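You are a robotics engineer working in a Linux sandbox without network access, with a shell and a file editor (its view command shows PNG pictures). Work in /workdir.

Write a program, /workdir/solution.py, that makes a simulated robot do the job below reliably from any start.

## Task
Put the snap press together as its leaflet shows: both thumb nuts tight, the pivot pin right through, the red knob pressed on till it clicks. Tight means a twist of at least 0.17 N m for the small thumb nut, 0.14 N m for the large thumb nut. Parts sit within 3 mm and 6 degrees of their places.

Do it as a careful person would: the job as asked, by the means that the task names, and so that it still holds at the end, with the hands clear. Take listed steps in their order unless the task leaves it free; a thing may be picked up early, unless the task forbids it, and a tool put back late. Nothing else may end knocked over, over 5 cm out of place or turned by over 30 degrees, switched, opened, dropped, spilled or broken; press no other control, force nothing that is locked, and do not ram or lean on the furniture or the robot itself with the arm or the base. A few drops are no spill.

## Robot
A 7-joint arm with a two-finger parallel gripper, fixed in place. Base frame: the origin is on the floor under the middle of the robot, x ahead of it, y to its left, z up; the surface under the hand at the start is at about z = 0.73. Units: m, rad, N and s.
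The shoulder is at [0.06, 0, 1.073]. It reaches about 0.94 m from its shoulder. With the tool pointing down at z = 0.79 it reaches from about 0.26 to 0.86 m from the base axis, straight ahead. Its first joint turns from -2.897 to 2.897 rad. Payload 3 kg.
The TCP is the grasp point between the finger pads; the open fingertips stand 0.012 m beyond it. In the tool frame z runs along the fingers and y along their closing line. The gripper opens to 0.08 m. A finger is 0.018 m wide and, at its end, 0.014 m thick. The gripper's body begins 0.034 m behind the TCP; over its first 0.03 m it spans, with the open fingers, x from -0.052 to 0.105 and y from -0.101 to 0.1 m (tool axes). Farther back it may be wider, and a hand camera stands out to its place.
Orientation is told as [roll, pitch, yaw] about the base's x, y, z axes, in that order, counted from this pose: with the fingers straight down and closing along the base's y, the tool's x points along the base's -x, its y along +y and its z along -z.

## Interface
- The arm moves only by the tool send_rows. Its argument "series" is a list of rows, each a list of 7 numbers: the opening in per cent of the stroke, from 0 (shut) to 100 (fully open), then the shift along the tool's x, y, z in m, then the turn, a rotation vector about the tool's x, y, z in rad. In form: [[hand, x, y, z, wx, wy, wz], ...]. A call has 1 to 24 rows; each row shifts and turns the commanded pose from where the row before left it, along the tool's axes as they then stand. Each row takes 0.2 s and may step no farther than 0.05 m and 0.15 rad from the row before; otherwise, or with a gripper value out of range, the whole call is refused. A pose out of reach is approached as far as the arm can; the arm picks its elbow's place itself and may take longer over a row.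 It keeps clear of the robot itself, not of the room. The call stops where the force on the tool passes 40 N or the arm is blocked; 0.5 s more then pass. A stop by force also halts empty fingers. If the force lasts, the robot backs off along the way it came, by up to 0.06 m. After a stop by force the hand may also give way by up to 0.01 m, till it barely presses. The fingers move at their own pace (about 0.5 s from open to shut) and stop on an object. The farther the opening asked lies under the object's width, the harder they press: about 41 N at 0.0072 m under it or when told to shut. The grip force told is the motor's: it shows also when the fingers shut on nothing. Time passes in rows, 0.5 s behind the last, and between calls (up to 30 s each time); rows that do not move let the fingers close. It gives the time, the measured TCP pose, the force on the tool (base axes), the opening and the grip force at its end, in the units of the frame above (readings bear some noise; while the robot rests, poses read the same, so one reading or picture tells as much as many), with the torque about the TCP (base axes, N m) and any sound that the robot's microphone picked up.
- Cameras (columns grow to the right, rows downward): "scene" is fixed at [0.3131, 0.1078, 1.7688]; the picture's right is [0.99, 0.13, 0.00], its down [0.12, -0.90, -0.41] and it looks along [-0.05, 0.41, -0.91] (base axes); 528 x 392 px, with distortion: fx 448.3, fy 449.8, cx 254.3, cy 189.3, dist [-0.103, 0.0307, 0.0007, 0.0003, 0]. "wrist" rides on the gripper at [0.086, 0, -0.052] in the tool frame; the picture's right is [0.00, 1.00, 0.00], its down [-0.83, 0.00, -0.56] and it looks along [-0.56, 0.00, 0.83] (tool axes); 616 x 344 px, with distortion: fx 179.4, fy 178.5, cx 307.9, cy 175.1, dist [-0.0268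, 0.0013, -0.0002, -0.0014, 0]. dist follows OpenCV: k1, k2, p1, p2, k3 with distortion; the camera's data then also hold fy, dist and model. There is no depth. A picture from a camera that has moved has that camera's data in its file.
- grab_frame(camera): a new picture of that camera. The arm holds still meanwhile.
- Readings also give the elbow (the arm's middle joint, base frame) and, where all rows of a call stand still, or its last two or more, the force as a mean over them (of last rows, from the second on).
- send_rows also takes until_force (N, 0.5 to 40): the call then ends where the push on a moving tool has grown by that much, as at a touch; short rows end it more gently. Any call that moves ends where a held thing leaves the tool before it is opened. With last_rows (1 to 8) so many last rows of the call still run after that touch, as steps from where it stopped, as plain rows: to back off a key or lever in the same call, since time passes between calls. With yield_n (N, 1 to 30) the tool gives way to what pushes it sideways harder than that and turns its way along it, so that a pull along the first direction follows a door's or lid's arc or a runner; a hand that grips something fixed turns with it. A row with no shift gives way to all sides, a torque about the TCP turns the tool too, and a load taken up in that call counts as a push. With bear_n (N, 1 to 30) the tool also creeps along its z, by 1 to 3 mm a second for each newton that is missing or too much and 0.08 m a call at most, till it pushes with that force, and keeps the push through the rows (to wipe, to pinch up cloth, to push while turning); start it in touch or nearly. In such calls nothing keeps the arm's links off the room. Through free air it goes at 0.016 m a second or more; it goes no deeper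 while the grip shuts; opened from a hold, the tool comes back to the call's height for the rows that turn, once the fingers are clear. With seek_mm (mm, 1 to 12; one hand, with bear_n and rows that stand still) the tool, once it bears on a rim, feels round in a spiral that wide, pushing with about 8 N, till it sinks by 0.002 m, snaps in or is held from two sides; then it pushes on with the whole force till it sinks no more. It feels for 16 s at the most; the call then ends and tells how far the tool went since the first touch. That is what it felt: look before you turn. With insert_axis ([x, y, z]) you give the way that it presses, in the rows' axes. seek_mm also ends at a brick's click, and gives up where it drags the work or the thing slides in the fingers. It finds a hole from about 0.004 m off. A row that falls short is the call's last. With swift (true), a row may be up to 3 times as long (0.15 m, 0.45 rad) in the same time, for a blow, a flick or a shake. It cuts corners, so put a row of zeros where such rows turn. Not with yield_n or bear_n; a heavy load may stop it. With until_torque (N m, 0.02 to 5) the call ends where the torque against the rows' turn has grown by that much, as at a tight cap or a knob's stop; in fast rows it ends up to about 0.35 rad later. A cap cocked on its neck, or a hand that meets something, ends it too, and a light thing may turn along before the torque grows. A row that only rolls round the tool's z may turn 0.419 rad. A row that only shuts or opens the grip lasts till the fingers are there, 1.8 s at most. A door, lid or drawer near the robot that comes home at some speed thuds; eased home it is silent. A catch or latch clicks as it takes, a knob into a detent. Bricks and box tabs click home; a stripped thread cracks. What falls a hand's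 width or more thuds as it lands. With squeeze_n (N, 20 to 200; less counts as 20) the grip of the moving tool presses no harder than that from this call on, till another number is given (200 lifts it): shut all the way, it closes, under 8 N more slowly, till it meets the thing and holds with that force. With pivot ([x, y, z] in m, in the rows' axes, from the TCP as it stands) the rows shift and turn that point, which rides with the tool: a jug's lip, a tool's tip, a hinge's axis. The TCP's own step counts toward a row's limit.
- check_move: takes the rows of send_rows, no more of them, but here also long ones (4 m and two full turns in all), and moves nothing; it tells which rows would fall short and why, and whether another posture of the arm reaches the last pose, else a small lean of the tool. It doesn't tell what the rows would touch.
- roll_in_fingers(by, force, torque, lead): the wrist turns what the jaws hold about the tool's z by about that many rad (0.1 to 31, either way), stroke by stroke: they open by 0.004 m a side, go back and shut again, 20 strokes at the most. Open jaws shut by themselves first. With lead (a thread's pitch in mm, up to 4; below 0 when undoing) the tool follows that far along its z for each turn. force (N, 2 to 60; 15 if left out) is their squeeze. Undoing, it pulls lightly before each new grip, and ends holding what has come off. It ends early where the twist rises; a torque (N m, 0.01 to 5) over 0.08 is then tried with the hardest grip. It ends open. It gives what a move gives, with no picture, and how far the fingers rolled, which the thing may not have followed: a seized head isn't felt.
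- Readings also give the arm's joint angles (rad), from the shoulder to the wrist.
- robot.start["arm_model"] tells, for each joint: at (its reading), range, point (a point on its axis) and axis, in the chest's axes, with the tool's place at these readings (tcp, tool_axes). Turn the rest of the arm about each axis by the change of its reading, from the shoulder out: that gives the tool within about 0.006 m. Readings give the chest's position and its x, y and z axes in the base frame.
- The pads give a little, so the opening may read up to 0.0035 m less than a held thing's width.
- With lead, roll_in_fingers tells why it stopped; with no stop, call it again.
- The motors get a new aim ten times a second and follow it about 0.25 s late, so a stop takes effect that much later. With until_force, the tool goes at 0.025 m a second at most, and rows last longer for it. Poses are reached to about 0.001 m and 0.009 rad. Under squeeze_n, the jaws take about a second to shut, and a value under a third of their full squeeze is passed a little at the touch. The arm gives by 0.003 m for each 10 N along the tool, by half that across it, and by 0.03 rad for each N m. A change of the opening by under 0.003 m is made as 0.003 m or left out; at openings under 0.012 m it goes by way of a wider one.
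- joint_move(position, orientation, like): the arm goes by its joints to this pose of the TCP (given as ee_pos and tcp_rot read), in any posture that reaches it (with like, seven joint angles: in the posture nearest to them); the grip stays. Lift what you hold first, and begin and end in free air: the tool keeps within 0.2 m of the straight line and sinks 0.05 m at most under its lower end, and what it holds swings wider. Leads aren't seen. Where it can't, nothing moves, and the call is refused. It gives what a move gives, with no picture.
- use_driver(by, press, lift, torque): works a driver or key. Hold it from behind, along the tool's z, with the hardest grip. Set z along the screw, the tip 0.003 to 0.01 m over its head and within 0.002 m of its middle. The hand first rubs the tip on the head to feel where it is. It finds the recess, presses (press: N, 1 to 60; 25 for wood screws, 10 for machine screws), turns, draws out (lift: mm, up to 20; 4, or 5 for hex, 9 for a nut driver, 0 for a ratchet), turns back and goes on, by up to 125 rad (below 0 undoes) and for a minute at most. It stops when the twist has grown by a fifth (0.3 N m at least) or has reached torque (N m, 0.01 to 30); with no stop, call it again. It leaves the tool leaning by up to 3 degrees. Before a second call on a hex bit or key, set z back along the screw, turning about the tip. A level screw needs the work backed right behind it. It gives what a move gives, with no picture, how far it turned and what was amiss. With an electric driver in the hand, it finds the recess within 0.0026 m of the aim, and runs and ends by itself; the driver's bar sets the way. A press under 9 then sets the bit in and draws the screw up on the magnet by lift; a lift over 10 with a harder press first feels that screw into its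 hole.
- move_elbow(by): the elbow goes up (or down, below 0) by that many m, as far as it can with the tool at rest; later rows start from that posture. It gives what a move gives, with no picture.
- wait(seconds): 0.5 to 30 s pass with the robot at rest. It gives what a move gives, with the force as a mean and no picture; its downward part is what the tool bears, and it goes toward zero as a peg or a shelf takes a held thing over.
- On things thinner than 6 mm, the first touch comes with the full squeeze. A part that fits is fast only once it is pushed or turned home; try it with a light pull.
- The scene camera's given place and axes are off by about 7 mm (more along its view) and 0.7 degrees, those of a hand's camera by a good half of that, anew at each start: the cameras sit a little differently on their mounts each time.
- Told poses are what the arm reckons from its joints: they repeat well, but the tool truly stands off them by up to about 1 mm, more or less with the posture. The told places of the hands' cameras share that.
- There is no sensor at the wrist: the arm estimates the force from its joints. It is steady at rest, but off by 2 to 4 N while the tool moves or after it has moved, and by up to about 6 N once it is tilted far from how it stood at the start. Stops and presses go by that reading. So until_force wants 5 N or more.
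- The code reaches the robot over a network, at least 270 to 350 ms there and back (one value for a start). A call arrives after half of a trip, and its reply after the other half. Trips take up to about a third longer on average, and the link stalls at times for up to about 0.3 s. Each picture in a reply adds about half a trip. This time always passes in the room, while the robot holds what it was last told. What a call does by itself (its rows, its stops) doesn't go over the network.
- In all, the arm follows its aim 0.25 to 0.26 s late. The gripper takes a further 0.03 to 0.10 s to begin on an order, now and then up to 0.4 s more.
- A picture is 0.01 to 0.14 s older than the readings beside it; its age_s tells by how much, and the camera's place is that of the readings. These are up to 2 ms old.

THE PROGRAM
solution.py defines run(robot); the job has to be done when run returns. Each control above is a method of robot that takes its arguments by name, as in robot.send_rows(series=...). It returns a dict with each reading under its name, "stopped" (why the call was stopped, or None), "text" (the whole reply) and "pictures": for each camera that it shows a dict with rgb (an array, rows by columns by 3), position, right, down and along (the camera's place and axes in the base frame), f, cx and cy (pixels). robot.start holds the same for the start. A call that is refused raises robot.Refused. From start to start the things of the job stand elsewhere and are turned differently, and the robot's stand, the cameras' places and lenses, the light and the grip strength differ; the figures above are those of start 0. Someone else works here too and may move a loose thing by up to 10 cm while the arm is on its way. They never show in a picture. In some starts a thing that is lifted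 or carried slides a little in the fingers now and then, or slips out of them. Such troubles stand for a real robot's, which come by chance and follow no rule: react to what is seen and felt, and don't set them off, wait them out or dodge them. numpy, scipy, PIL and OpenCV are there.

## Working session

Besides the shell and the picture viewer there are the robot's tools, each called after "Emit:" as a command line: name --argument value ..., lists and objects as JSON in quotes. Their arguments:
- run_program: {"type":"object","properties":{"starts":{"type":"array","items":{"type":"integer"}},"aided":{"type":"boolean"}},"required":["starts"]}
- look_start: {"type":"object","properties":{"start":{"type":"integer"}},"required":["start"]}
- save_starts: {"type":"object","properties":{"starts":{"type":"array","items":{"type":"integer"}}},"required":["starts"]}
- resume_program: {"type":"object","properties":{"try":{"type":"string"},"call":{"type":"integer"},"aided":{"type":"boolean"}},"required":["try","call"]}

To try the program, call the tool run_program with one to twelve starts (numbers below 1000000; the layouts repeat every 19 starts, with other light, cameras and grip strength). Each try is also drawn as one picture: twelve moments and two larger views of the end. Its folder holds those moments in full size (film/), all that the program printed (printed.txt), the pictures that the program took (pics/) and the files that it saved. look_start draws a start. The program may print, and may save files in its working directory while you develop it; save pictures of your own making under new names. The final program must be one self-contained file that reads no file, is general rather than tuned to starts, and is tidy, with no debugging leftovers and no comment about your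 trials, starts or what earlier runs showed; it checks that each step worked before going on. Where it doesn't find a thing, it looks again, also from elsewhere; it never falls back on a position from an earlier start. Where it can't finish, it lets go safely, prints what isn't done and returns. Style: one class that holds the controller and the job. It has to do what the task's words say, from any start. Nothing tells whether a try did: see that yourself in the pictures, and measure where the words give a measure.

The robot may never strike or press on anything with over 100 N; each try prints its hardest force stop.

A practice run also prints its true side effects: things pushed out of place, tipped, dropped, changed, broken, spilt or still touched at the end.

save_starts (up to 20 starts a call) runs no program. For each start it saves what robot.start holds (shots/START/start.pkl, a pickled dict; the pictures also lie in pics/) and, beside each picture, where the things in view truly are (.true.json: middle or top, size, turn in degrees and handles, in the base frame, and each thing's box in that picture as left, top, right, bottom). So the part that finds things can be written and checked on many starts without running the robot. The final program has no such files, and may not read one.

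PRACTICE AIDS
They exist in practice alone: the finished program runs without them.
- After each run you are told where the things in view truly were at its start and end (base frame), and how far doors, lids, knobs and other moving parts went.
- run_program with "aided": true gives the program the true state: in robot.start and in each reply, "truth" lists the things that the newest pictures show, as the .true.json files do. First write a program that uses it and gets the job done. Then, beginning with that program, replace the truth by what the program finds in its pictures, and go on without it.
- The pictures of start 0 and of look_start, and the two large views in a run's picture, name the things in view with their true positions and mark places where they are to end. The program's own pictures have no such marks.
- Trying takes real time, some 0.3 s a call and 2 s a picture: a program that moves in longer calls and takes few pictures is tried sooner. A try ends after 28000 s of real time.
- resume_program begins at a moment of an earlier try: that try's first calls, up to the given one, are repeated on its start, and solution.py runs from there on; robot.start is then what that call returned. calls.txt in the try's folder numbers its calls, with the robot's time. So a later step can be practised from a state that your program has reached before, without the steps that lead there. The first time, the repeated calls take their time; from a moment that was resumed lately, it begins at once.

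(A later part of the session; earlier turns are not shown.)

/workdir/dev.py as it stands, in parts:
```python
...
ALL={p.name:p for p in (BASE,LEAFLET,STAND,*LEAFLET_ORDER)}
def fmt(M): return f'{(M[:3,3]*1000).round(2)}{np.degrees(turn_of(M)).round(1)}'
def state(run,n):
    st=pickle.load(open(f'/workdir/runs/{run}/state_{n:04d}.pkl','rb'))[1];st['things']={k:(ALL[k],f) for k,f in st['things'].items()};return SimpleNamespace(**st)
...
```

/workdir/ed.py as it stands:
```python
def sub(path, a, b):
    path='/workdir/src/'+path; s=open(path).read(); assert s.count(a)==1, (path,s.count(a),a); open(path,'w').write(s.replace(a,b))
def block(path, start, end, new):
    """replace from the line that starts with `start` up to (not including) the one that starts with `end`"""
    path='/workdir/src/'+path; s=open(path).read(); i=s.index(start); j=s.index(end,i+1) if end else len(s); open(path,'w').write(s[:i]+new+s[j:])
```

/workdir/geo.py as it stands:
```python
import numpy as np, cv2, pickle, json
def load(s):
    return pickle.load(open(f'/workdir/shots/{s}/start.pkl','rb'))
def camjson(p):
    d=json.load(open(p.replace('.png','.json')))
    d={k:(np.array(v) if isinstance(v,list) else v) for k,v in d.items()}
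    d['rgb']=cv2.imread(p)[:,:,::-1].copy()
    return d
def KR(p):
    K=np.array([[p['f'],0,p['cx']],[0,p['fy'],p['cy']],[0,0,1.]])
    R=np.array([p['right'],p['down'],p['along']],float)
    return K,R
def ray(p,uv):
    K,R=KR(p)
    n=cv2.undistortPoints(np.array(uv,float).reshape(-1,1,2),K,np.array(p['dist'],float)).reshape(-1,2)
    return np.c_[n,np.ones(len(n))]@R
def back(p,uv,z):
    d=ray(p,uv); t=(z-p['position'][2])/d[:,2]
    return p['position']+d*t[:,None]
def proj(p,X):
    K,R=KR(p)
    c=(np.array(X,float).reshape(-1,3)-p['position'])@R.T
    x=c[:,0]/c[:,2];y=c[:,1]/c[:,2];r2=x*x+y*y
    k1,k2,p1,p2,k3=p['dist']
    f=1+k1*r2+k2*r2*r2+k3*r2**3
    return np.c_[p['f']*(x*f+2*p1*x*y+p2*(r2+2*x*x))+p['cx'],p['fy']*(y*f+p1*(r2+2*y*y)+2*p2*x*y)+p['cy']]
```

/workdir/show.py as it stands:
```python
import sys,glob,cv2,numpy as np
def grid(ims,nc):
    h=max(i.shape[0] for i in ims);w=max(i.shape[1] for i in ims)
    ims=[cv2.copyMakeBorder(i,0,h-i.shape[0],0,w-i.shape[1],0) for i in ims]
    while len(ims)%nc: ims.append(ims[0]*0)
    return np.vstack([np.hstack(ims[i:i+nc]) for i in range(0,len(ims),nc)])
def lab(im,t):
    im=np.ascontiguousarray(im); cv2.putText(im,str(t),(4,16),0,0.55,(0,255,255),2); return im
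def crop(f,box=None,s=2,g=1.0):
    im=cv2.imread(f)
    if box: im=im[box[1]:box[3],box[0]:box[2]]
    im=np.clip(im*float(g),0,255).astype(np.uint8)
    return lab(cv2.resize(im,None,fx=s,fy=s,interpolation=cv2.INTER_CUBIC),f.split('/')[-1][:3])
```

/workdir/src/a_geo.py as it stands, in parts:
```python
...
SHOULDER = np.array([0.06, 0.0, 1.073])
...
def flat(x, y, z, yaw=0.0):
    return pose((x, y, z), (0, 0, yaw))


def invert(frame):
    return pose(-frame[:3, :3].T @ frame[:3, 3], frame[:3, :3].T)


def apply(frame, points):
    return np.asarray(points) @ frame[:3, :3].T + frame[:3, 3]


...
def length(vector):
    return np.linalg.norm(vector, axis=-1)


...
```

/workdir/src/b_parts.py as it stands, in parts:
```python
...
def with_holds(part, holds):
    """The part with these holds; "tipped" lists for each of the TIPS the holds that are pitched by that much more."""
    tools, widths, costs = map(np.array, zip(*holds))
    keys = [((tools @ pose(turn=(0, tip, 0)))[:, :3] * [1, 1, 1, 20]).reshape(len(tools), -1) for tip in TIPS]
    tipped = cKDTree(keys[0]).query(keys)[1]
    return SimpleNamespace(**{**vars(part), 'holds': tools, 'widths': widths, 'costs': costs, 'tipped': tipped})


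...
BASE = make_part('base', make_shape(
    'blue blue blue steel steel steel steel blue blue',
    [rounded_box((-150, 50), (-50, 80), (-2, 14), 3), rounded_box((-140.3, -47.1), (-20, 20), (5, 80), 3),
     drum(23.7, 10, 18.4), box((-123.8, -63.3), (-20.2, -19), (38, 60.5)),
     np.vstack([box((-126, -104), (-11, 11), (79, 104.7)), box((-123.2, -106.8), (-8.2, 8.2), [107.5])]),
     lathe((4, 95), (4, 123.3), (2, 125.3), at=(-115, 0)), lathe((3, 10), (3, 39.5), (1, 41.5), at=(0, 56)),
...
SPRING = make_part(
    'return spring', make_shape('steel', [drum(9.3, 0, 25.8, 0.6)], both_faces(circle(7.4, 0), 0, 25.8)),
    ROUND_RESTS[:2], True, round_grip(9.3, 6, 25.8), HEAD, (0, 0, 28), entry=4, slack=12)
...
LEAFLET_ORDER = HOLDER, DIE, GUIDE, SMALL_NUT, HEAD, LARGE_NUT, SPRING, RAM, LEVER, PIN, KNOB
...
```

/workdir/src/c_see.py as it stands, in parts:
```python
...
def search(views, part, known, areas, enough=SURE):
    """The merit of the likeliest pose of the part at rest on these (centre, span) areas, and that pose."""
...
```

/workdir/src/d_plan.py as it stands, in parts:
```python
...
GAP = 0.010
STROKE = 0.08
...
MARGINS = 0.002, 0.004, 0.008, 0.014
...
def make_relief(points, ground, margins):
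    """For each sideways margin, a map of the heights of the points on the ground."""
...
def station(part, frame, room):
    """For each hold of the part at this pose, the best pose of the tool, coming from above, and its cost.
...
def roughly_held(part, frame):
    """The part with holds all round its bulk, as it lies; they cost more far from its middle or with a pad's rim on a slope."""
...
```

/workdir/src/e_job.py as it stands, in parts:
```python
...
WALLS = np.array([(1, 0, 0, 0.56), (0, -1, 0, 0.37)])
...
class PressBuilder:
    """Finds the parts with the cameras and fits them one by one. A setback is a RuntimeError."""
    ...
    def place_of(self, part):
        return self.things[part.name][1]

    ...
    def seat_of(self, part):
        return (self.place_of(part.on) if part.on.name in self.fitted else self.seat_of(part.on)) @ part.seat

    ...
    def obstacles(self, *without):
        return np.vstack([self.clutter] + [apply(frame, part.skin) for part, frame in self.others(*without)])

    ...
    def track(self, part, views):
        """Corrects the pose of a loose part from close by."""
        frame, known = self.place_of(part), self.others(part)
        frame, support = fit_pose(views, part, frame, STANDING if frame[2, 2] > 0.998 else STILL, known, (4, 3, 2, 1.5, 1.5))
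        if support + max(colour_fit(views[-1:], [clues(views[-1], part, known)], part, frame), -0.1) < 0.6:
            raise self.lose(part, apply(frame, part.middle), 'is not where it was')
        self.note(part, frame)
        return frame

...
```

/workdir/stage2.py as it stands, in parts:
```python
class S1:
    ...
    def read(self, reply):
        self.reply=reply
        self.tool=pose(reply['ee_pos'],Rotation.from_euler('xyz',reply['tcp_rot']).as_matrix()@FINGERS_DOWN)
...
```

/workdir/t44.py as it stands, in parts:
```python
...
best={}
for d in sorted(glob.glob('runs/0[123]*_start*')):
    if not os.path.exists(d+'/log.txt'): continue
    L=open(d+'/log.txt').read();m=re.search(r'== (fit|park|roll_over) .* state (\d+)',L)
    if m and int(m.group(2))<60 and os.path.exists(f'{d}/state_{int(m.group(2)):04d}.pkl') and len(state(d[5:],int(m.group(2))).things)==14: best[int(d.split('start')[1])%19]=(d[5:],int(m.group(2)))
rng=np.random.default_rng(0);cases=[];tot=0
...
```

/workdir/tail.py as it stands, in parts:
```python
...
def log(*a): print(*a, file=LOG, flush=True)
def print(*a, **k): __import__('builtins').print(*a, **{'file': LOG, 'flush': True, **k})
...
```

```bash
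cd /workdir && sed -n 407,470p runs/032_start79/log.txt | cut -c1-190; ls runs/032_start79 | grep -v pkl; cat > t45.py <<'E'
exec(open('dev.py').read())
for n in (331,353):
    me=PressBuilder.__new__(PressBuilder);vars(me).update(vars(state('032_start79',n)));me.shunned=[]
    P=me.place_of(BASE);F=me.place_of(SPRING)
    print(fmt(P),fmt(F),fmt(invert(P)@F),length((F[:3,3]-SHOULDER)[:2]))
E
python3 t45.py
```

```text
Setback: the return spring is not where it was
== recover  state 292
  #293 t692 3  p=[-194.44   53.62   68.95] F=[-1.  -1.  -0.8] Tz=0.00 w=38.9/0  
  #294 t693 4  p=[-193.78   54.02  118.35] F=[-0.7 -0.  -1.2] Tz=0.14 w=38.9/0  
== find return spring state 294
  #295 t697 14  p=[-167.3   -39.28  139.37] F=[-0.8 -1.1 -1. ] Tz=0.06 w=79.6/0  
  #298 t703 19  p=[-166.85  -39.29  157.67] F=[-1.5 -0.2 -0.1] Tz=-0.05 w=79.6/0  
  #301 t710 19  p=[-167.83  -39.58  158.17] F=[-0.4 -0.8 -1.1] Tz=-0.02 w=79.6/0  
    search return spring 1.77 [-151.05  117.67    8.37][ 85.7  55.7 -87.4] 0.6s
    rummage return spring 1.29 [-220.9   298.58   39.16][ 4.5 91.9  3.9] 8.6s
  #304 t726 24  p=[ 188.44 -186.31  214.35] F=[-0.9 -0.9 -0.1] Tz=0.12 w=79.6/0  
  #305 t728 4  p=[ 220.99 -199.28  219.58] F=[-0.5 -0.4 -1.3] Tz=0.06 w=79.6/0  
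  #308 t734 18  p=[ -39.43 -199.72  220.37] F=[-1.6 -0.8 -0.7] Tz=0.06 w=79.6/0  
  #311 t740 18  p=[-300.14 -200.58  220.85] F=[-1.8 -2.2 -0.1] Tz=-0.01 w=79.6/0  
  #314 t747 20  p=[-59.69  -0.33 200.28] F=[-1.1  0.1 -1.4] Tz=-0.01 w=79.6/0  
  #317 t752 14  p=[-40.82   0.61 200.55] F=[-0.8 -0.  -0.7] Tz=0.10 w=79.6/0  
  #320 t758 16  p=[-59.62   0.16 200.08] F=[-1.7 -0.6 -0.5] Tz=0.07 w=79.6/0  
  #323 t764 17  p=[-300.06  -80.88  240.4 ] F=[-0.6 -1.2 -1.2] Tz=0.04 w=79.6/0  
  #326 t770 17  p=[-39.64 -79.87 240.01] F=[-1.7  0.4 -1.5] Tz=-0.07 w=79.6/0  
  #329 t776 17  p=[220.43 -79.08 239.03] F=[-2.9 -1.5 -1.5] Tz=-0.05 w=79.6/0  
    colour 0.76
    search return spring 2.35 [-157.01  102.96   -0.22][ 0.1  0.1 45.1] 3.7s
    rummage return spring 2.28 [-156.8   103.12   25.06][-116.8 -134.5    0.3] 12.2s
== fit return spring state 331
 plan return spring: cost 50.01 w19 hold [-0.  -0.  22.8] goal [  0.15  -0.22 107.99][  -0.     0.  -179.8] lean 0 heading -270 (0.1s)
 parking return spring: cost 50.13 w19 hold [ 0.6  -0.   22.74] goal [-240.   -240.     -0.15][  0.1   0.  135.1] lean 5 heading -315 (0.3s)
 parking return spring: cost 50.13 w19 hold [ 0.6  -0.   22.74] goal [-240.   -240.     -0.15][  0.1   0.  135.1] lean 5 heading -315 (0.3s)
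== fetch return spring state 331
  #332 t812 24  p=[-138.31   79.21  115.86] F=[-2.8 -0.4 -1.4] Tz=-0.14 w=27.8/0  
  #333 t814 4  p=[-155.17   86.34   67.49] F=[-1.1 -0.3 -0.8] Tz=0.01 w=27.8/0  
    fit return spring s=0.81 d(tool)=[0.21 0.68 0.28] r=[ 0. -0. -0.] -> [-156.41  103.43   -0.19][ 0.1  0.1 45.1]
    colour 0.94
    track return spring
  #336 t817 1  p=[-154.28   87.55   52.49] F=[-1.8 -0.1 -2.6] Tz=-0.08 w=27.8/0  
  #337 t819 7 {'until_force': 7} p=[-154.25   86.08   28.29] F=[-4.2  1.8 -1.4] Tz=-0.12 w=27.8/0  
    advance -> -0.1
    fit return spring s=0.72 d(tool)=[-0.07 -0.02 -0.01] r=[-0. -0. -0.] -> [-156.41  103.36   -0.21][ 0.1  0.1 45.1]
    colour 0.82
    track return spring
  #340 t824 6  p=[-153.48   87.14   28.49] F=[-3.6  2.6 -3.3] Tz=-0.20 w=12.2/0  
  #341 t825 3  p=[-153.19   87.     28.39] F=[-3.6  2.8 -3.7] Tz=-0.20 w=0.0/23  
 !! fetch return spring the return spring is not gripped as meant
 !! fit return spring the return spring is not gripped as meant
 !! work  the return spring is not gripped as meant
Setback: the return spring is not gripped as meant
== recover  state 341
  #342 t827 3  p=[-153.19   87.     28.39] F=[-3.7  2.8 -3.8] Tz=-0.21 w=0.0/22  
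  #343 t828 4  p=[-153.31   86.91   77.59] F=[-2.1  0.1 -2.1] Tz=-0.08 w=0.0/23  
== find return spring state 343
  #344 t834 24  p=[-137.21   17.17  169.33] F=[-0.9  0.4 -1.8] Tz=-0.05 w=80.0/0  
  #345 t838 16  p=[-126.98  -29.62  157.9 ] F=[-0.8  0.3 -0.4] Tz=0.04 w=80.0/0  
  #348 t844 19  p=[-126.47  -30.06  199.9 ] F=[-1.4 -1.6 -0.8] Tz=0.03 w=80.0/0  
  #351 t851 19  p=[-126.33  -30.06  199.7 ] F=[-1.6  1.4 -1. ] Tz=0.03 w=80.0/0  
    search return spring 2.22 [-169.85  114.2    -0.15][ 0.1  0.1 45.1] 0.3s
    rummage return spring 2.07 [-169.72  113.12   26.42][-117.5 -131.9   -4.4] 11.1s
== fit return spring state 353
 plan return spring: cost 50.01 w19 hold [ 0.   0.  22.8] goal [  0.15  -0.22 107.99][  -0.     0.  -179.8] lean 0 heading -270 (0.2s)
 parking return spring: cost 50.13 w19 hold [ 0.6   0.   22.74] goal [-240.   -240.     -0.15][  0.1   0.  135.1] lean 5 heading -315 (0.7s)
 parking return spring: cost 50.13 w19 hold [ 0.6   0.   22.74] goal [-240.   -240.     -0.15][  0.1   0.  135.1] lean 5 heading -315 (0.6s)
== fetch return spring state 353
 !! fetch return spring the return spring lies where the hand cannot get at it
 !! fit return spring the return spring lies where the hand cannot get at it
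 !! work  the return spring lies where the hand cannot get at it
Setback: the return spring lies where the hand cannot get at it
calls.txt
film
film.png
joints.txt
log.txt
pics
printed.txt
solution.py
tile_0032_001.jpg
tile_0032_002.jpg
tile_0032_003.jpg
tile_0032_004.jpg
tile_0032_005.jpg
tile_0032_006.jpg
tile_0032_007.jpg
tile_0032_008.jpg
tile_0035_009.jpg
tile_0039_010.jpg
tile_0044_011.jpg
tile_0047_012.jpg
tile_0053_013.jpg
tile_0056_014.jpg
tile_0060_015.jpg
tile_0065_016.jpg
tile_0065_017.jpg
tile_0068_018.jpg
tile_0068_019.jpg
tile_0074_020.jpg
tile_0077_021.jpg
tile_0081_022.jpg
tile_0086_023.jpg
tile_0089_024.jpg
tile_0095_025.jpg
tile_0099_026.jpg
tile_0103_027.jpg
tile_0109_028.jpg
tile_0112_029.jpg
tile_0118_030.jpg
tile_0120_031.jpg
tile_0130_032.jpg
tile_0140_033.jpg
tile_0171_034.jpg
tile_0174_035.jpg
tile_0178_036.jpg
tile_0184_037.jpg
tile_0187_038.jpg
tile_0191_039.jpg
tile_0196_040.jpg
tile_0199_041.jpg
tile_0203_042.jpg
tile_0209_043.jpg
tile_0209_044.jpg
tile_0212_045.jpg
tile_0212_046.jpg
tile_0218_047.jpg
tile_0220_048.jpg
tile_0230_049.jpg
tile_0239_050.jpg
tile_0248_051.jpg
tile_0289_052.jpg
tile_0292_053.jpg
tile_0335_054.jpg
tile_0339_055.jpg
tiles
[558.99 536.75 730.23][ -0.1  -0.1 -45.1] [521.04 720.63 729.67][ 0. -0. -0.] [-157.01  102.96   -0.22][ 0.1  0.1 45.1] 0.8554885835653792Traceback (most recent call last):
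  File "/workdir/t45.py", line 4, in <module>
    P=me.place_of(BASE);F=me.place_of(SPRING)
                          ~~~~~~~~~~~^^^^^^^^
  File "/workdir/src/e_job.py", line 42, in place_of
    return self.things[part.name][1]
           ~~~~~~~~~~~^^^^^^^^^^^
KeyError: 'return spring'
```

```bash
cd /workdir && cat > t46.py <<'E'
exec(open('dev.py').read())
cases=pickle.load(open('hard.pkl','rb'))
me=PressBuilder.__new__(PressBuilder);vars(me).update(vars(state('032_start79',331)));me.shunned=[]
P=me.place_of(BASE);F=me.place_of(SPRING)
real=[(3,SPRING.name,F,me.obstacles(SPRING),me.ground,P),(3,SPRING.name,P@flat(-.170,.114,0),me.obstacles(SPRING),me.ground,P)]
def off(part,rough,by):
    holds=[(h@flat(0,s*by,0),w+2*by,c) for h,w,c in zip(rough.holds,rough.widths,rough.costs) for s in (1,-1) if w+2*by<STROKE-GAP]
    if not holds: return None
    r=with_holds(part,holds);r.round=False;return r
for s,name,F,obs,g,P in real+cases:
    part=ALL[name];t=time.time()
    room=SimpleNamespace(walls=(WALLS@invert(P)).T,shunned=[],**vars(make_relief(obs,g,MARGINS)))
    rough=roughly_held(part,F);out=[]
    for r in (rough,off(part,rough,.012),off(part,rough,.024)):
        if r is None: out.append('-');continue
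        c=r.costs+station(r,F,room).costs;i=c.argmin();out.append(f'{c[i]:5.1f}({r.costs[i]:4.1f})')
    m=apply(F,part.middle)
    print(s,name[-6:],(apply(invert(P),m)[:2]*1000).round(),round(length((m-SHOULDER)[:2]),3),*out,round(time.time()-t),flush=True)
E
timeout 570 python3 t46.py
```

```text
3 spring [-157.  103.] 0.855  23.2(16.2)  50.9( 0.9)  16.6( 8.3) 10
3 spring [-170.  114.] 0.869  50.9( 0.9)  50.9( 0.9)  50.9( 0.9) 8
1 ot pin [348.  -0.] 0.714   1.4( 0.8)   1.9( 0.5)   1.4( 1.2) 18
3 s head [-397.   93.] 0.928  27.9(25.8)  20.3(17.0)  30.8(26.2) 3
3 s head [-312.  125.] 0.922  29.8(26.2)  25.6(21.8)  26.2(21.8) 3
3 s head [-320.  125.] 0.925  30.2(26.2)  26.4(21.8)  29.5(25.4) 3
3 spring [-245.  134.] 0.908  50.9( 0.9)  50.9( 0.9)  50.9( 0.9) 6
3 spring [-160.  100.] 0.853  15.3( 8.2)  50.9( 0.9)  15.8( 8.2) 9
3 spring [-265.  118.] 0.899  50.9( 0.9)  50.9( 0.9)  50.9( 0.9) 6
3 ot pin [298. -25.] 0.757   1.1( 0.8)   1.1( 0.8)   1.1( 0.8) 15
4 spring [ 14. 102.] 0.839   7.6( 2.1)   8.0( 2.2)   4.8( 2.6) 12
4  lever [121.   8.] 0.766   2.6( 2.4)   0.9( 0.6)   0.8( 0.6) 13
4 m knob [123.  29.] 0.786   7.8( 5.5)   8.2( 5.5)  39.2(35.1) 14
5 ot pin [121.  27.] 0.648   6.1( 3.7)  10.2( 8.8)   6.3( 3.8) 12
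6 s head [-448.   61.] 0.883   4.5( 4.0)   4.0( 2.6)  12.5( 8.4) 2
6 s head [-462.   24.] 0.859   4.4( 3.1)   4.1( 2.9)   9.7( 5.8) 3
6 m knob [ 76. 110.] 0.794  17.4(12.3)  31.5(26.3)  57.0( 7.0) 5
7 s head [-443.   51.] 0.9   7.2( 3.5)   5.8( 2.3)   6.8( 3.5) 2
7  lever [ -48. -105.] 0.591   6.5( 4.8)   6.5( 4.8)   1.4( 0.6) 14
10 spring [-136.  136.] 0.834  50.9( 0.9)  50.9( 0.9)   6.7( 4.5) 14
13 ss ram [324. 150.] 0.922  50.4( 0.4)  50.4( 0.4)  50.4( 0.4) 3
13 ss ram [362. 137.] 0.928  50.4( 0.4)  50.4( 0.4)  50.4( 0.4) 3
13 ss ram [352. 151.] 0.935  50.4( 0.4)  50.4( 0.4)  50.4( 0.4) 3
13 ss ram [305. 167.] 0.93  50.4( 0.4)  50.4( 0.4)  50.4( 0.4) 3
14 holder [-528.  -57.] 0.816  52.1( 2.1)  52.1( 2.1)  63.1(13.1) 11
14 ot pin [130.  67.] 0.825  50.3( 0.3)  50.3( 0.3)  50.3( 0.3) 10
14 ot pin [162.  72.] 0.839  11.8( 6.8)  11.6( 6.8)   6.3( 3.3) 9
15 ot pin [149. -34.] 0.651   2.2( 2.2)   2.2( 2.0)   2.3( 2.2) 12
16  lever [116. 107.] 0.794   7.1( 2.4)   9.5( 7.6)   2.8( 1.4) 5
16  lever [ 99. 126.] 0.812  16.7(14.1)  18.9(17.7)  19.3(17.3) 4
16  lever [140. 117.] 0.808   9.3( 4.5)  13.3( 6.8)  13.8(11.3) 5
16  lever [109. 117.] 0.803   7.4( 3.3)  17.9(12.8)  17.3(16.4) 5
16  lever [258. 118.] 0.833   6.0( 2.2)   6.5( 2.5)   5.8( 3.2) 3
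16  lever [245. 123.] 0.834   6.0( 2.2)   7.3( 2.2)   8.4( 5.9) 3
16  lever [110. 131.] 0.818  18.5(13.9)  18.9(17.7)  18.7(17.3) 4
16  lever [114. 129.] 0.816  16.4(11.8)  18.8(17.7)  18.3(17.3) 5
16  lever [ 98. 118.] 0.803   7.4( 2.5)  17.1(11.8)  18.0(17.3) 7
16  lever [248. 134.] 0.846   7.1( 2.2)   9.6( 2.2)  23.4(21.6) 4
16 ot pin [184. -44.] 0.658   2.0( 2.0)   1.8( 0.4)   0.6( 0.4) 8
16 ot pin [158. -18.] 0.678   2.4( 2.2)   2.2( 2.2)   2.2( 2.2) 7
16 ot pin [174. -36.] 0.663   2.1( 2.1)   2.1( 2.1)   2.2( 2.2) 7
17 holder [-426.   98.] 0.923  52.1( 2.1)  52.1( 2.1)  63.1(13.1) 2
17 holder [-427.   66.] 0.895  22.0(18.3)  22.0(18.3)  40.3(36.3) 2
17 ot pin [322. 151.] 0.949  50.3( 0.3)  50.3( 0.3)  50.3( 0.3) 2
17 ot pin [319. 162.] 0.958  50.3( 0.3)  50.3( 0.3)  50.3( 0.3) 2
17 ot pin [339. 103.] 0.911  50.3( 0.3)  50.3( 0.3)  50.3( 0.3) 2
17 ot pin [325. 129.] 0.929  50.3( 0.3)  50.3( 0.3)  50.3( 0.3) 2
17 ot pin [257. 170.] 0.945  50.3( 0.3)  50.3( 0.3)  50.3( 0.3) 2
```

```bash
cd /workdir && cat > t47.py <<'E'
exec(open('dev.py').read())
import re
best={}
for d in sorted(glob.glob('runs/0[123]*_start*')):
    if not os.path.exists(d+'/log.txt'): continue
    L=open(d+'/log.txt').read();m=re.search(r'== (fit|park|roll_over) .* state (\d+)',L)
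    if m and int(m.group(2))<60 and os.path.exists(f'{d}/state_{int(m.group(2)):04d}.pkl') and len(state(d[5:],int(m.group(2))).things)==14: best[int(d.split('start')[1])%19]=(d[5:],int(m.group(2)))
for s,(run,n) in sorted(best.items()):
    me=PressBuilder.__new__(PressBuilder);vars(me).update(vars(state(run,n)));me.shunned=[];me.strayed=set()
    out=[]
    for part in LEAFLET_ORDER:
        frame, obstacles = me.place_of(part), me.obstacles(part)
        before = [apply(me.seat_of(other), other.skin) for other in LEAFLET_ORDER[:LEAFLET_ORDER.index(part)]]
        now, later = ((part.costs + station(part, frame, me.room(np.vstack([obstacles, *more]))).costs).min() for more in ([], before))
        r=length((apply(frame,part.middle)-SHOULDER)[:2]);q=(apply(invert(me.place_of(BASE))@frame,part.middle)[:2]*1000).round()
        if later>1 or r>0.76: out.append(f'{part.name[-6:]} {q} r{r:.2f} {now:.1f}/{later:.1f}')
    print(s,'; '.join(out),flush=True)
E
timeout 570 python3 t47.py
```

```text
0 spring [152.  97.] r0.78 0.0/0.0; ss ram [-131.  122.] r0.83 2.3/50.0; m knob [99. 27.] r0.71 0.1/50.0
1 ot pin [278.  10.] r0.69 1.2/1.2
2 mb nut [ 113. -159.] r0.49 1.2/1.2; ot pin [200.  28.] r0.69 0.8/3.7; m knob [ 47. -78.] r0.55 0.2/1.6
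3 er die [91. 32.] r0.77 0.0/0.0; s head [-326.   60.] r0.87 2.7/2.7; spring [-195.   56.] r0.82 2.9/3.5
4 er die [ 47. 125.] r0.87 3.6/3.6; spring [90. 54.] r0.80 0.3/0.4; ss ram [-36. -19.] r0.71 0.0/50.0; ot pin [256. -34.] r0.77 0.8/0.8
5  guide [-222.   -8.] r0.66 1.2/1.2;  lever [240. -72.] r0.58 1.0/1.0
6 s head [-384.   23.] r0.82 0.3/0.3; ss ram [-38. 102.] r0.79 0.0/0.1; m knob [113.  74.] r0.76 0.1/1.8
7 er die [ -9. 112.] r0.80 0.2/0.4; s head [-372.   13.] r0.83 0.6/0.6; ot pin [171. -14.] r0.67 1.8/4.1
8  guide [-199.   50.] r0.73 1.1/1.1; ot pin [166.  49.] r0.75 0.8/3.4
9 s head [-338.   75.] r0.76 0.0/0.0; spring [ -44. -129.] r0.49 0.6/1.2;  lever [101. -13.] r0.61 0.0/2.0
10 s head [-300.   27.] r0.78 0.1/0.1; spring [-190.   99.] r0.81 0.7/1.9; ss ram [302.  28.] r0.76 0.0/0.0; ot pin [237. 102.] r0.81 1.7/1.7; m knob [107.   7.] r0.69 0.1/50.0
11 ss ram [168. 104.] r0.81 0.1/0.1
12 m knob [ 89. -23.] r0.61 0.1/50.0
13 holder [-100.  106.] r0.79 1.4/1.4; ss ram [299.  82.] r0.85 0.8/0.8; ot pin [278.  17.] r0.78 0.8/0.8
14 holder [-442.  -35.] r0.79 0.2/0.2; s head [-290.   10.] r0.77 0.0/0.0; spring [-156.  109.] r0.85 1.3/50.0; ot pin [156.  -9.] r0.76 2.8/4.1
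15 er die [-181.  101.] r0.82 0.7/0.7;  lever [174. -53.] r0.64 1.5/1.5; ot pin [213.  35.] r0.73 0.8/1.1
16 ss ram [-87.  97.] r0.79 0.0/0.1;  lever [194. 125.] r0.82 50.0/50.0; ot pin [207.  58.] r0.76 0.8/1.1
17 holder [-385.   25.] r0.84 1.0/1.0; er die [-227.    7.] r0.77 0.0/0.0;  lever [78. 65.] r0.80 2.6/50.0; ot pin [271.  86.] r0.87 2.9/2.9
18 holder [-288.   46.] r0.79 0.2/0.2; ot pin [267.  42.] r0.76 0.9/0.9
```

```bash
cd /workdir && cat > e1.py <<'E'
exec(open('ed.py').read())
sub('e_job.py',"part, frame), -0.1) < 0.6:","part, frame), 0) < 0.6:")
E
python3 e1.py && python3 mk.py final && cp -r src src_2040 && wc -l solution.py && tail -5 solution.py && python3 -m pyflakes solution.py
```

```text
1631 solution.py
        print(f'Not done: {", ".join(undone)}.' if undone else 'The press is put together.')


def run(robot):
    PressBuilder(robot).build()
python3.13: No module named pyflakes
```

Emit:
run_program --starts '[88,89,90,91,93,94,95,96,97,98,99,100]'

```text
start 88: the program ran to its end; ended at 1178 s after 490 calls; force stops 0; side effects: none; picture: runs/033_start88/film.png
truly, at the start (base frame, m): die holder middle [0.525, 0.031, 0.74], turned 118.0 degrees; lower die middle [0.509, 0.224, 0.741], turned -57.0 degrees; hem guide middle [0.497, 0.114, 0.743], turned -83.0 degrees; press head middle [0.692, 0.258, 0.774], turned -69.0 degrees; return spring middle [0.582, 0.048, 0.743], turned -129.0 degrees; press ram middle [0.579, -0.197, 0.772], turned 53.0 degrees; press lever middle [0.503, -0.277, 0.745], turned 176.0 degrees; pivot pin middle [0.676, -0.291, 0.76], turned -107.0 degrees; small thumb nut middle [0.58, 0.166, 0.739], turned 65.0 degrees; large thumb nut middle [0.492, -0.131, 0.739], turned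 29.0 degrees; palm knob middle [0.652, -0.154, 0.743], turned -1.0 degrees
truly, at the end (base frame, m): hem guide middle [0.726, -0.065, 0.757], turned -90.0 degrees; press head middle [0.675, -0.005, 0.855], turned -90.0 degrees; press ram middle [0.675, -0.065, 0.833], turned 97.0 degrees; press lever middle [0.675, -0.081, 0.889], turned -90.0 degrees; small thumb nut middle [0.731, -0.065, 0.765], turned 44.0 degrees; large thumb nut middle [0.675, 0.05, 0.847], turned 120.0 degrees; palm knob middle [0.675, -0.155, 0.905], turned 99.0 degrees; tool stand middle [0.684, -0.266, 0.753], turned -107.0 degrees; snap press leaflet middle [0.919, -0.035, 0.863], turned -94.0 degrees; cone seat middle [0.68, -0.462, 0.735], turned -90.0 degrees; cone seat middle [0.77, -0.462, 0.735], turned -90.0 degrees
Setback: the palm knob slipped out of the fingers
Setback: the press head slipped out of the fingers
Setback: the palm knob is not where it was
The press is put together.

start 89: the program ran to its end; ended at 885 s after 392 calls; force stops 0; side effects: none; picture: runs/033_start89/film.png
truly, at the start (base frame, m): die holder middle [0.598, 0.577, 0.74], turned 157.0 degrees; lower die middle [0.335, 0.489, 0.741], turned 154.0 degrees; hem guide middle [0.307, 0.358, 0.743], turned 30.0 degrees; press head middle [0.437, 0.59, 0.774], turned 19.0 degrees; return spring middle [0.487, 0.213, 0.743], turned 55.0 degrees; press ram middle [0.863, 0.278, 0.772], turned -88.0 degrees; press lever middle [0.671, 0.266, 0.745], turned -57.0 degrees; pivot pin middle [0.802, 0.246, 0.76], turned -39.0 degrees; small thumb nut middle [0.415, 0.361, 0.739], turned -129.0 degrees; large thumb nut middle [0.487, 0.365, 0.739], turned -41.0 degrees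; palm knob middle [0.591, 0.213, 0.743], turned 3.0 degrees
truly, at the end (base frame, m): die holder middle [0.594, 0.431, 0.754], turned -68.0 degrees; hem guide middle [0.63, 0.467, 0.757], turned -44.0 degrees; press head middle [0.552, 0.474, 0.855], turned -45.0 degrees; return spring middle [0.594, 0.432, 0.85], turned 11.0 degrees; press ram middle [0.595, 0.432, 0.833], turned -13.0 degrees; press lever middle [0.606, 0.42, 0.889], turned -45.0 degrees; pivot pin middle [0.549, 0.468, 0.887], turned -45.0 degrees; small thumb nut middle [0.634, 0.471, 0.765], turned -149.0 degrees; large thumb nut middle [0.513, 0.513, 0.847], turned -10.0 degrees; palm knob middle [0.658, 0.368, 0.905], turned 77.0 degrees; tool stand middle [0.782, 0.262, 0.753], turned -39.0 degrees; snap press leaflet middle [0.742, 0.628, 0.863], turned -45.0 degrees; cone seat middle [0.878, 0.154, 0.735], turned -45.0 degrees; cone seat middle [0.942, 0.218, 0.735], turned -45.0 degrees
The press is put together.

start 90: the program ran to its end; ended at 991 s after 418 calls; force stops 0; side effects: none; picture: runs/033_start90/film.png
truly, at the start (base frame, m): die holder middle [0.292, 0.754, 0.74], turned -48.0 degrees; lower die middle [0.456, 0.575, 0.741], turned 30.0 degrees; hem guide middle [0.339, 0.538, 0.743], turned -135.0 degrees; press head middle [0.432, 0.679, 0.774], turned -159.0 degrees; return spring middle [0.596, 0.654, 0.743], turned -152.0 degrees; press ram middle [0.76, 0.258, 0.772], turned 9.0 degrees; press lever middle [0.593, 0.313, 0.745], turned 92.0 degrees; pivot pin middle [0.733, 0.35, 0.76], turned -40.0 degrees; small thumb nut middle [0.501, 0.38, 0.739], turned -57.0 degrees; large thumb nut middle [0.448, 0.496, 0.739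], turned 45.0 degrees; palm knob middle [0.672, 0.243, 0.743], turned -35.0 degrees
truly, at the end (base frame, m): die holder middle [0.63, 0.467, 0.754], turned 12.0 degrees; lower die middle [0.63, 0.467, 0.764], turned 165.0 degrees; hem guide middle [0.666, 0.503, 0.757], turned -45.0 degrees; press head middle [0.587, 0.51, 0.854], turned -45.0 degrees; return spring middle [0.63, 0.467, 0.85], turned 0.0 degrees; press ram middle [0.63, 0.467, 0.833], turned 55.0 degrees; press lever middle [0.641, 0.456, 0.89], turned -45.0 degrees; pivot pin middle [0.584, 0.504, 0.886], turned -44.0 degrees; small thumb nut middle [0.669, 0.506, 0.765], turned 151.0 degrees; large thumb nut middle [0.548, 0.548, 0.847], turned 30.0 degrees; palm knob middle [0.693, 0.404, 0.905], turned -5.0 degrees; tool stand middle [0.713, 0.367, 0.753], turned -40.0 degrees; snap press leaflet middle [0.787, 0.645, 0.863], turned -46.0 degrees; cone seat middle [0.914, 0.189, 0.735], turned -45.0 degrees; cone seat middle [0.977, 0.253, 0.735], turned -45.0 degrees
The press is put together.

start 91: the program ran to its end; ended at 1282 s after 530 calls; force stops 0; side effects: none; picture: runs/033_start91/film.png
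truly, at the start (base frame, m): die holder middle [0.232, 0.518, 0.74], turned -169.0 degrees; lower die middle [0.432, 0.736, 0.741], turned 160.0 degrees; hem guide middle [0.1, 0.591, 0.743], turned 135.0 degrees; press head middle [0.301, 0.7, 0.774], turned 107.0 degrees; return spring middle [0.713, 0.286, 0.743], turned -175.0 degrees; press ram middle [0.525, 0.35, 0.772], turned 127.0 degrees; press lever middle [0.573, 0.377, 0.745], turned -38.0 degrees; pivot pin middle [0.663, 0.411, 0.76], turned -47.0 degrees; small thumb nut middle [0.411, 0.479, 0.739], turned -42.0 degrees; large thumb nut middle [0.46, 0.384, 0.739], turned -67.0 degrees; palm knob middle [0.497, 0.271, 0.743], turned 97.0 degrees; cone holder middle [0.704, 0.124, 0.75], turned -45.0 degrees; cone holder middle [0.752, 0.076, 0.75], turned -45.0 degrees; cone seat middle [0.795, 0.173, 0.735], turned -45.0 degrees; cone holder middle [0.8, 0.028, 0.75], turned -45.0 degrees; cone seat middle [0.772, 0.26, 0.735], turned -45.0 degrees
truly, at the end (base frame, m): die holder middle [0.488, 0.538, 0.754], turned 71.0 degrees; hem guide middle [0.524, 0.574, 0.757], turned -45.0 degrees; press head middle [0.446, 0.58, 0.855], turned -45.0 degrees; return spring middle [0.489, 0.537, 0.85], turned -69.0 degrees; press ram middle [0.488, 0.537, 0.833], turned -173.0 degrees; press lever middle [0.5, 0.525, 0.889], turned -46.0 degrees; pivot pin middle [0.443, 0.575, 0.887], turned -45.0 degrees; small thumb nut middle [0.528, 0.577, 0.765], turned 67.0 degrees; large thumb nut middle [0.407, 0.619, 0.847], turned -22.0 degrees; palm knob middle [0.551, 0.472, 0.904], turned -158.0 degrees; tool stand middle [0.645, 0.43, 0.753], turned -47.0 degrees; snap press leaflet middle [0.635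, 0.734, 0.863], turned -45.0 degrees; cone seat middle [0.772, 0.26, 0.735], turned -45.0 degrees; cone seat middle [0.836, 0.324, 0.735], turned -45.0 degrees
Setback: the lower die slipped out of the fingers
Setback: the lower die is upside down
The press is put together.

start 93: the program ran to its end; ended at 1144 s after 486 calls; force stops 1, the hardest at 40 N; side effects: none; picture: runs/033_start93/film.png
truly, at the start (base frame, m): die holder middle [0.34, 0.791, 0.74], turned 27.0 degrees; lower die middle [0.439, 0.667, 0.741], turned -171.0 degrees; hem guide middle [0.315, 0.671, 0.743], turned -35.0 degrees; press head middle [0.315, 0.49, 0.774], turned 151.0 degrees; return spring middle [0.707, 0.337, 0.743], turned -49.0 degrees; press ram middle [0.621, 0.428, 0.772], turned -104.0 degrees; press lever middle [0.695, 0.493, 0.745], turned 86.0 degrees; pivot pin middle [0.846, 0.37, 0.76], turned -22.0 degrees; small thumb nut middle [0.487, 0.464, 0.739], turned 146.0 degrees; large thumb nut middle [0.469, 0.321, 0.739], turned 40.0 degrees; palm knob middle [0.458, 0.398, 0.743], turned -178.0 degrees
truly, at the end (base frame, m): hem guide middle [0.63, 0.538, 0.757], turned -45.0 degrees; press head middle [0.552, 0.545, 0.855], turned -45.0 degrees; press ram middle [0.595, 0.502, 0.833], turned -89.0 degrees; press lever middle [0.605, 0.49, 0.889], turned -45.0 degrees; pivot pin middle [0.549, 0.539, 0.886], turned -45.0 degrees; small thumb nut middle [0.634, 0.542, 0.765], turned 81.0 degrees; large thumb nut middle [0.513, 0.583, 0.847], turned -145.0 degrees; palm knob middle [0.657, 0.438, 0.905], turned -104.0 degrees; tool stand middle [0.822, 0.38, 0.753], turned -22.0 degrees; snap press leaflet middle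 [0.742, 0.699, 0.863], turned -45.0 degrees; cone seat middle [0.878, 0.225, 0.735], turned -45.0 degrees; cone seat middle [0.942, 0.288, 0.735], turned -45.0 degrees
Setback: the large thumb nut is not where it was
The press is put together.

start 94: the program ran to its end; ended at 1307 s after 505 calls; force stops 0; side effects: none; picture: runs/033_start94/film.png
truly, at the start (base frame, m): die holder middle [0.352, 0.738, 0.74], turned 44.0 degrees; lower die middle [0.62, 0.484, 0.741], turned -22.0 degrees; hem guide middle [0.214, 0.46, 0.743], turned 46.0 degrees; press head middle [0.123, 0.66, 0.774], turned -78.0 degrees; return spring middle [0.698, 0.263, 0.743], turned -157.0 degrees; press ram middle [0.623, 0.274, 0.772], turned -80.0 degrees; press lever middle [0.366, 0.531, 0.746], turned 6.0 degrees; pivot pin middle [0.741, 0.342, 0.76], turned -47.0 degrees; small thumb nut middle [0.335, 0.391, 0.739], turned -1.0 degrees; large thumb nut middle [0.411, 0.405, 0.739], turned -93.0 degrees; palm knob middle [0.383, 0.251, 0.743], turned -143.0 degrees
truly, at the end (base frame, m): die holder middle [0.524, 0.502, 0.754], turned 118.0 degrees; hem guide middle [0.56, 0.539, 0.757], turned -45.0 degrees; press head middle [0.481, 0.545, 0.855], turned -45.0 degrees; press ram middle [0.524, 0.502, 0.833], turned -4.0 degrees; press lever middle [0.535, 0.49, 0.889], turned -45.0 degrees; pivot pin middle [0.478, 0.539, 0.886], turned -44.0 degrees; small thumb nut middle [0.563, 0.542, 0.765], turned -35.0 degrees; large thumb nut middle [0.442, 0.583, 0.847], turned -104.0 degrees; palm knob middle [0.587, 0.438, 0.905], turned -53.0 degrees; snap press leaflet middle [0.709, 0.637, 0.863], turned -52.0 degrees; tool stand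 middle [0.723, 0.361, 0.753], turned -47.0 degrees; cone seat middle [0.808, 0.225, 0.735], turned -45.0 degrees; cone seat middle [0.871, 0.288, 0.735], turned -45.0 degrees
Setback: the large thumb nut slipped out of the fingers
Setback: the pivot pin slipped out of the fingers
Setback: the pivot pin has something in the way of the fingers
The press is put together.

start 95: the program ran to its end; ended at 1058 s after 455 calls; force stops 0; side effects: none; picture: runs/033_start95/film.png
truly, at the start (base frame, m): die holder middle [0.079, 0.58, 0.74], turned 83.0 degrees; lower die middle [0.151, 0.618, 0.741], turned 105.0 degrees; hem guide middle [0.327, 0.443, 0.743], turned -38.0 degrees; press head middle [0.266, 0.725, 0.774], turned 175.0 degrees; return spring middle [0.664, 0.498, 0.743], turned 62.0 degrees; press ram middle [0.481, 0.715, 0.748], turned 109.0 degrees; press lever middle [0.478, 0.345, 0.745], turned 97.0 degrees; pivot pin middle [0.665, 0.365, 0.76], turned -56.0 degrees; small thumb nut middle [0.309, 0.596, 0.739], turned -137.0 degrees; large thumb nut middle [0.367, 0.519, 0.739], turned -19.0 degrees; palm knob middle [0.577, 0.486, 0.743], turned -60.0 degrees
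truly, at the end (base frame, m): die holder middle [0.488, 0.538, 0.754], turned -8.0 degrees; hem guide middle [0.524, 0.573, 0.757], turned -45.0 degrees; press head middle [0.446, 0.58, 0.855], turned -45.0 degrees; return spring middle [0.489, 0.536, 0.85], turned 138.0 degrees; press ram middle [0.488, 0.537, 0.833], turned 140.0 degrees; press lever middle [0.5, 0.526, 0.889], turned -45.0 degrees; pivot pin middle [0.443, 0.575, 0.886], turned -45.0 degrees; small thumb nut middle [0.528, 0.577, 0.765], turned -96.0 degrees; large thumb nut middle [0.407, 0.619, 0.847], turned -77.0 degrees; palm knob middle [0.553, 0.475, 0.905], turned -30.0 degrees; tool stand middle [0.651, 0.388, 0.753], turned -57.0 degrees; snap press leaflet middle [0.627, 0.752, 0.863], turned -47.0 degrees; cone seat middle [0.772, 0.26, 0.735], turned -45.0 degrees; cone seat middle [0.836, 0.324, 0.735], turned -45.0 degrees
The press is put together.

start 96: the program ran to its end; ended at 1028 s after 441 calls; force stops 0; side effects: none; picture: runs/033_start96/film.png
truly, at the start (base frame, m): die holder middle [0.717, 0.228, 0.74], turned 112.0 degrees; lower die middle [0.495, 0.021, 0.741], turned -108.0 degrees; hem guide middle [0.547, 0.122, 0.743], turned -173.0 degrees; press head middle [0.599, 0.419, 0.774], turned 24.0 degrees; return spring middle [0.77, -0.131, 0.743], turned 149.0 degrees; press ram middle [0.586, -0.271, 0.772], turned 3.0 degrees; press lever middle [0.589, -0.14, 0.745], turned -76.0 degrees; pivot pin middle [0.685, -0.293, 0.76], turned -105.0 degrees; small thumb nut middle [0.548, 0.196, 0.739], turned -113.0 degrees; large thumb nut middle [0.555, 0.013, 0.739], turned 112.0 degrees; palm knob middle [0.443, -0.212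, 0.743], turned -117.0 degrees
truly, at the end (base frame, m): die holder middle [0.675, -0.015, 0.753], turned 161.0 degrees; hem guide middle [0.727, -0.015, 0.757], turned -89.0 degrees; press head middle [0.675, 0.046, 0.854], turned -90.0 degrees; press ram middle [0.675, -0.015, 0.833], turned 49.0 degrees; press lever middle [0.674, -0.031, 0.89], turned -90.0 degrees; pivot pin middle [0.669, 0.044, 0.886], turned -90.0 degrees; small thumb nut middle [0.731, -0.015, 0.765], turned -148.0 degrees; large thumb nut middle [0.675, 0.1, 0.847], turned 158.0 degrees; palm knob middle [0.674, -0.105, 0.905], turned -13.0 degrees; tool stand middle [0.692, -0.267, 0.753], turned -106.0 degrees; snap press leaflet middle [0.918, 0.011, 0.863], turned -90.0 degrees; cone seat middle [0.68, -0.412, 0.735], turned -90.0 degrees; cone seat middle [0.77, -0.412, 0.735], turned -90.0 degrees
The press is put together.

start 97: the program ran to its end; ended at 999 s after 435 calls; force stops 0; side effects: none; picture: runs/033_start97/film.png
truly, at the start (base frame, m): die holder middle [0.568, -0.047, 0.74], turned 59.0 degrees; lower die middle [0.369, -0.13, 0.741], turned 48.0 degrees; hem guide middle [0.569, 0.317, 0.743], turned 129.0 degrees; press head middle [0.638, 0.186, 0.774], turned -107.0 degrees; return spring middle [0.484, 0.009, 0.743], turned -43.0 degrees; press ram middle [0.573, -0.186, 0.772], turned -105.0 degrees; press lever middle [0.552, -0.384, 0.745], turned -33.0 degrees; pivot pin middle [0.702, -0.265, 0.76], turned -87.0 degrees; small thumb nut middle [0.503, 0.076, 0.739], turned 50.0 degrees; large thumb nut middle [0.516, -0.179, 0.739], turned -72.0 degrees; palm knob middle [0.597, -0.112, 0.743], turned 42.0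 degrees; tool stand middle [0.701, -0.239, 0.753], turned -87.0 degrees
truly, at the end (base frame, m): die holder middle [0.675, -0.065, 0.754], turned -17.0 degrees; hem guide middle [0.727, -0.065, 0.757], turned -90.0 degrees; press head middle [0.675, -0.005, 0.855], turned -90.0 degrees; press ram middle [0.675, -0.065, 0.833], turned -59.0 degrees; press lever middle [0.676, -0.081, 0.889], turned -89.0 degrees; pivot pin middle [0.67, -0.007, 0.886], turned -91.0 degrees; small thumb nut middle [0.731, -0.065, 0.765], turned 13.0 degrees; large thumb nut middle [0.675, 0.05, 0.847], turned 124.0 degrees; palm knob middle [0.676, -0.155, 0.905], turned -104.0 degrees; tool stand middle [0.701, -0.239, 0.753], turned -87.0 degrees; snap press leaflet middle [0.924, 0.033, 0.863], turned -92.0 degrees; cone seat middle [0.68, -0.462, 0.735], turned -90.0 degrees; cone seat middle [0.77, -0.462, 0.735], turned -90.0 degrees
Setback: the palm knob is not where it was
The press is put together.

start 98: the program ran to its end; ended at 1024 s after 440 calls; force stops 0; side effects: none; picture: runs/033_start98/film.png
truly, at the start (base frame, m): die holder middle [0.349, 0.675, 0.74], turned 163.0 degrees; lower die middle [0.646, 0.496, 0.741], turned -35.0 degrees; hem guide middle [0.256, 0.648, 0.743], turned -79.0 degrees; press head middle [0.371, 0.811, 0.774], turned 119.0 degrees; return spring middle [0.46, 0.714, 0.743], turned 149.0 degrees; press ram middle [0.399, 0.502, 0.772], turned -33.0 degrees; press lever middle [0.467, 0.322, 0.745], turned -168.0 degrees; pivot pin middle [0.725, 0.363, 0.76], turned -10.0 degrees; small thumb nut middle [0.353, 0.416, 0.739], turned -83.0 degrees; large thumb nut middle [0.442, 0.457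, 0.739], turned 149.0 degrees; palm knob middle [0.618, 0.31, 0.743], turned 45.0 degrees; tool stand middle [0.699, 0.367, 0.753], turned -10.0 degrees
truly, at the end (base frame, m): die holder middle [0.559, 0.537, 0.754], turned -167.0 degrees; hem guide middle [0.595, 0.573, 0.757], turned -45.0 degrees; press head middle [0.516, 0.58, 0.855], turned -45.0 degrees; return spring middle [0.559, 0.538, 0.85], turned -166.0 degrees; press ram middle [0.559, 0.537, 0.833], turned -17.0 degrees; press lever middle [0.57, 0.525, 0.889], turned -45.0 degrees; pivot pin middle [0.514, 0.574, 0.886], turned -45.0 degrees; small thumb nut middle [0.598, 0.577, 0.765], turned 61.0 degrees; large thumb nut middle [0.477, 0.619, 0.847], turned -31.0 degrees; palm knob middle [0.622, 0.473, 0.904], turned 90.0 degrees; tool stand middle [0.699, 0.367, 0.753], turned -10.0 degrees; snap press leaflet middle [0.76, 0.677, 0.863], turned -42.0 degrees; cone seat middle [0.907, 0.324, 0.735], turned -45.0 degrees
The press is put together.

start 99: the program ran to its end; ended at 1306 s after 530 calls; force stops 0; side effects: none; picture: runs/033_start99/film.png
truly, at the start (base frame, m): die holder middle [0.351, 0.406, 0.74], turned -109.0 degrees; lower die middle [0.751, 0.522, 0.741], turned -121.0 degrees; hem guide middle [0.246, 0.571, 0.743], turned 23.0 degrees; press head middle [0.424, 0.647, 0.774], turned -153.0 degrees; return spring middle [0.732, 0.441, 0.743], turned 143.0 degrees; press ram middle [0.59, 0.479, 0.786], turned -175.0 degrees; press lever middle [0.683, 0.334, 0.745], turned -131.0 degrees; pivot pin middle [0.786, 0.262, 0.76], turned -28.0 degrees; small thumb nut middle [0.359, 0.525, 0.739], turned 50.0 degrees; large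 thumb nut middle [0.526, 0.415, 0.739], turned 100.0 degrees; palm knob middle [0.646, 0.37, 0.743], turned 81.0 degrees
truly, at the end (base frame, m): die holder middle [0.629, 0.467, 0.754], turned -134.0 degrees; hem guide middle [0.666, 0.503, 0.757], turned -45.0 degrees; press head middle [0.587, 0.509, 0.854], turned -45.0 degrees; return spring middle [0.629, 0.466, 0.85], turned -67.0 degrees; press ram middle [0.63, 0.467, 0.833], turned -176.0 degrees; press lever middle [0.641, 0.455, 0.889], turned -45.0 degrees; small thumb nut middle [0.669, 0.506, 0.765], turned -107.0 degrees; palm knob middle [0.693, 0.403, 0.905], turned -23.0 degrees; tool stand middle [0.763, 0.274, 0.753], turned -28.0 degrees; snap press leaflet middle [0.763, 0.684, 0.863], turned -45.0 degrees; cone seat middle [0.914, 0.189, 0.735], turned -45.0 degrees; cone seat middle [0.977, 0.253, 0.735], turned -45.0 degrees
Setback: the die holder is not where it was
The press is put together.

start 100: the program ran to its end; ended at 1199 s after 527 calls; force stops 0; side effects: none; picture: runs/033_start100/film.png
truly, at the start (base frame, m): die holder middle [0.784, 0.054, 0.74], turned -56.0 degrees; lower die middle [0.476, 0.343, 0.741], turned 80.0 degrees; hem guide middle [0.667, 0.257, 0.743], turned 159.0 degrees; press head middle [0.395, 0.154, 0.774], turned -113.0 degrees; return spring middle [0.574, 0.149, 0.743], turned 105.0 degrees; press ram middle [0.71, -0.247, 0.772], turned 73.0 degrees; press lever middle [0.602, -0.205, 0.745], turned 70.0 degrees; pivot pin middle [0.725, -0.168, 0.76], turned -121.0 degrees; small thumb nut middle [0.523, 0.15, 0.739], turned 37.0 degrees; large thumb nut middle [0.494, -0.024, 0.739], turned 11.0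 degrees; palm knob middle [0.475, -0.096, 0.743], turned -28.0 degrees
truly, at the end (base frame, m): die holder middle [0.675, 0.035, 0.754], turned 54.0 degrees; lower die middle [0.676, 0.035, 0.764], turned 110.0 degrees; hem guide middle [0.727, 0.035, 0.757], turned -90.0 degrees; press head middle [0.675, 0.095, 0.855], turned -90.0 degrees; return spring middle [0.676, 0.034, 0.85], turned -180.0 degrees; press ram middle [0.675, 0.035, 0.833], turned 148.0 degrees; press lever middle [0.675, 0.018, 0.889], turned -90.0 degrees; pivot pin middle [0.669, 0.093, 0.886], turned -90.0 degrees; small thumb nut middle [0.731, 0.035, 0.765], turned -3.0 degrees; large thumb nut middle [0.675, 0.15, 0.847], turned 71.0 degrees; palm knob middle [0.675, -0.055, 0.905], turned 47.0 degrees; tool stand middle [0.738, -0.145, 0.753], turned -121.0 degrees; snap press leaflet middle [0.927, 0.068, 0.863], turned -89.0 degrees; cone seat middle [0.77, -0.362, 0.735], turned -90.0 degrees
Setback: the die holder is not where it was
The press is put together.
```

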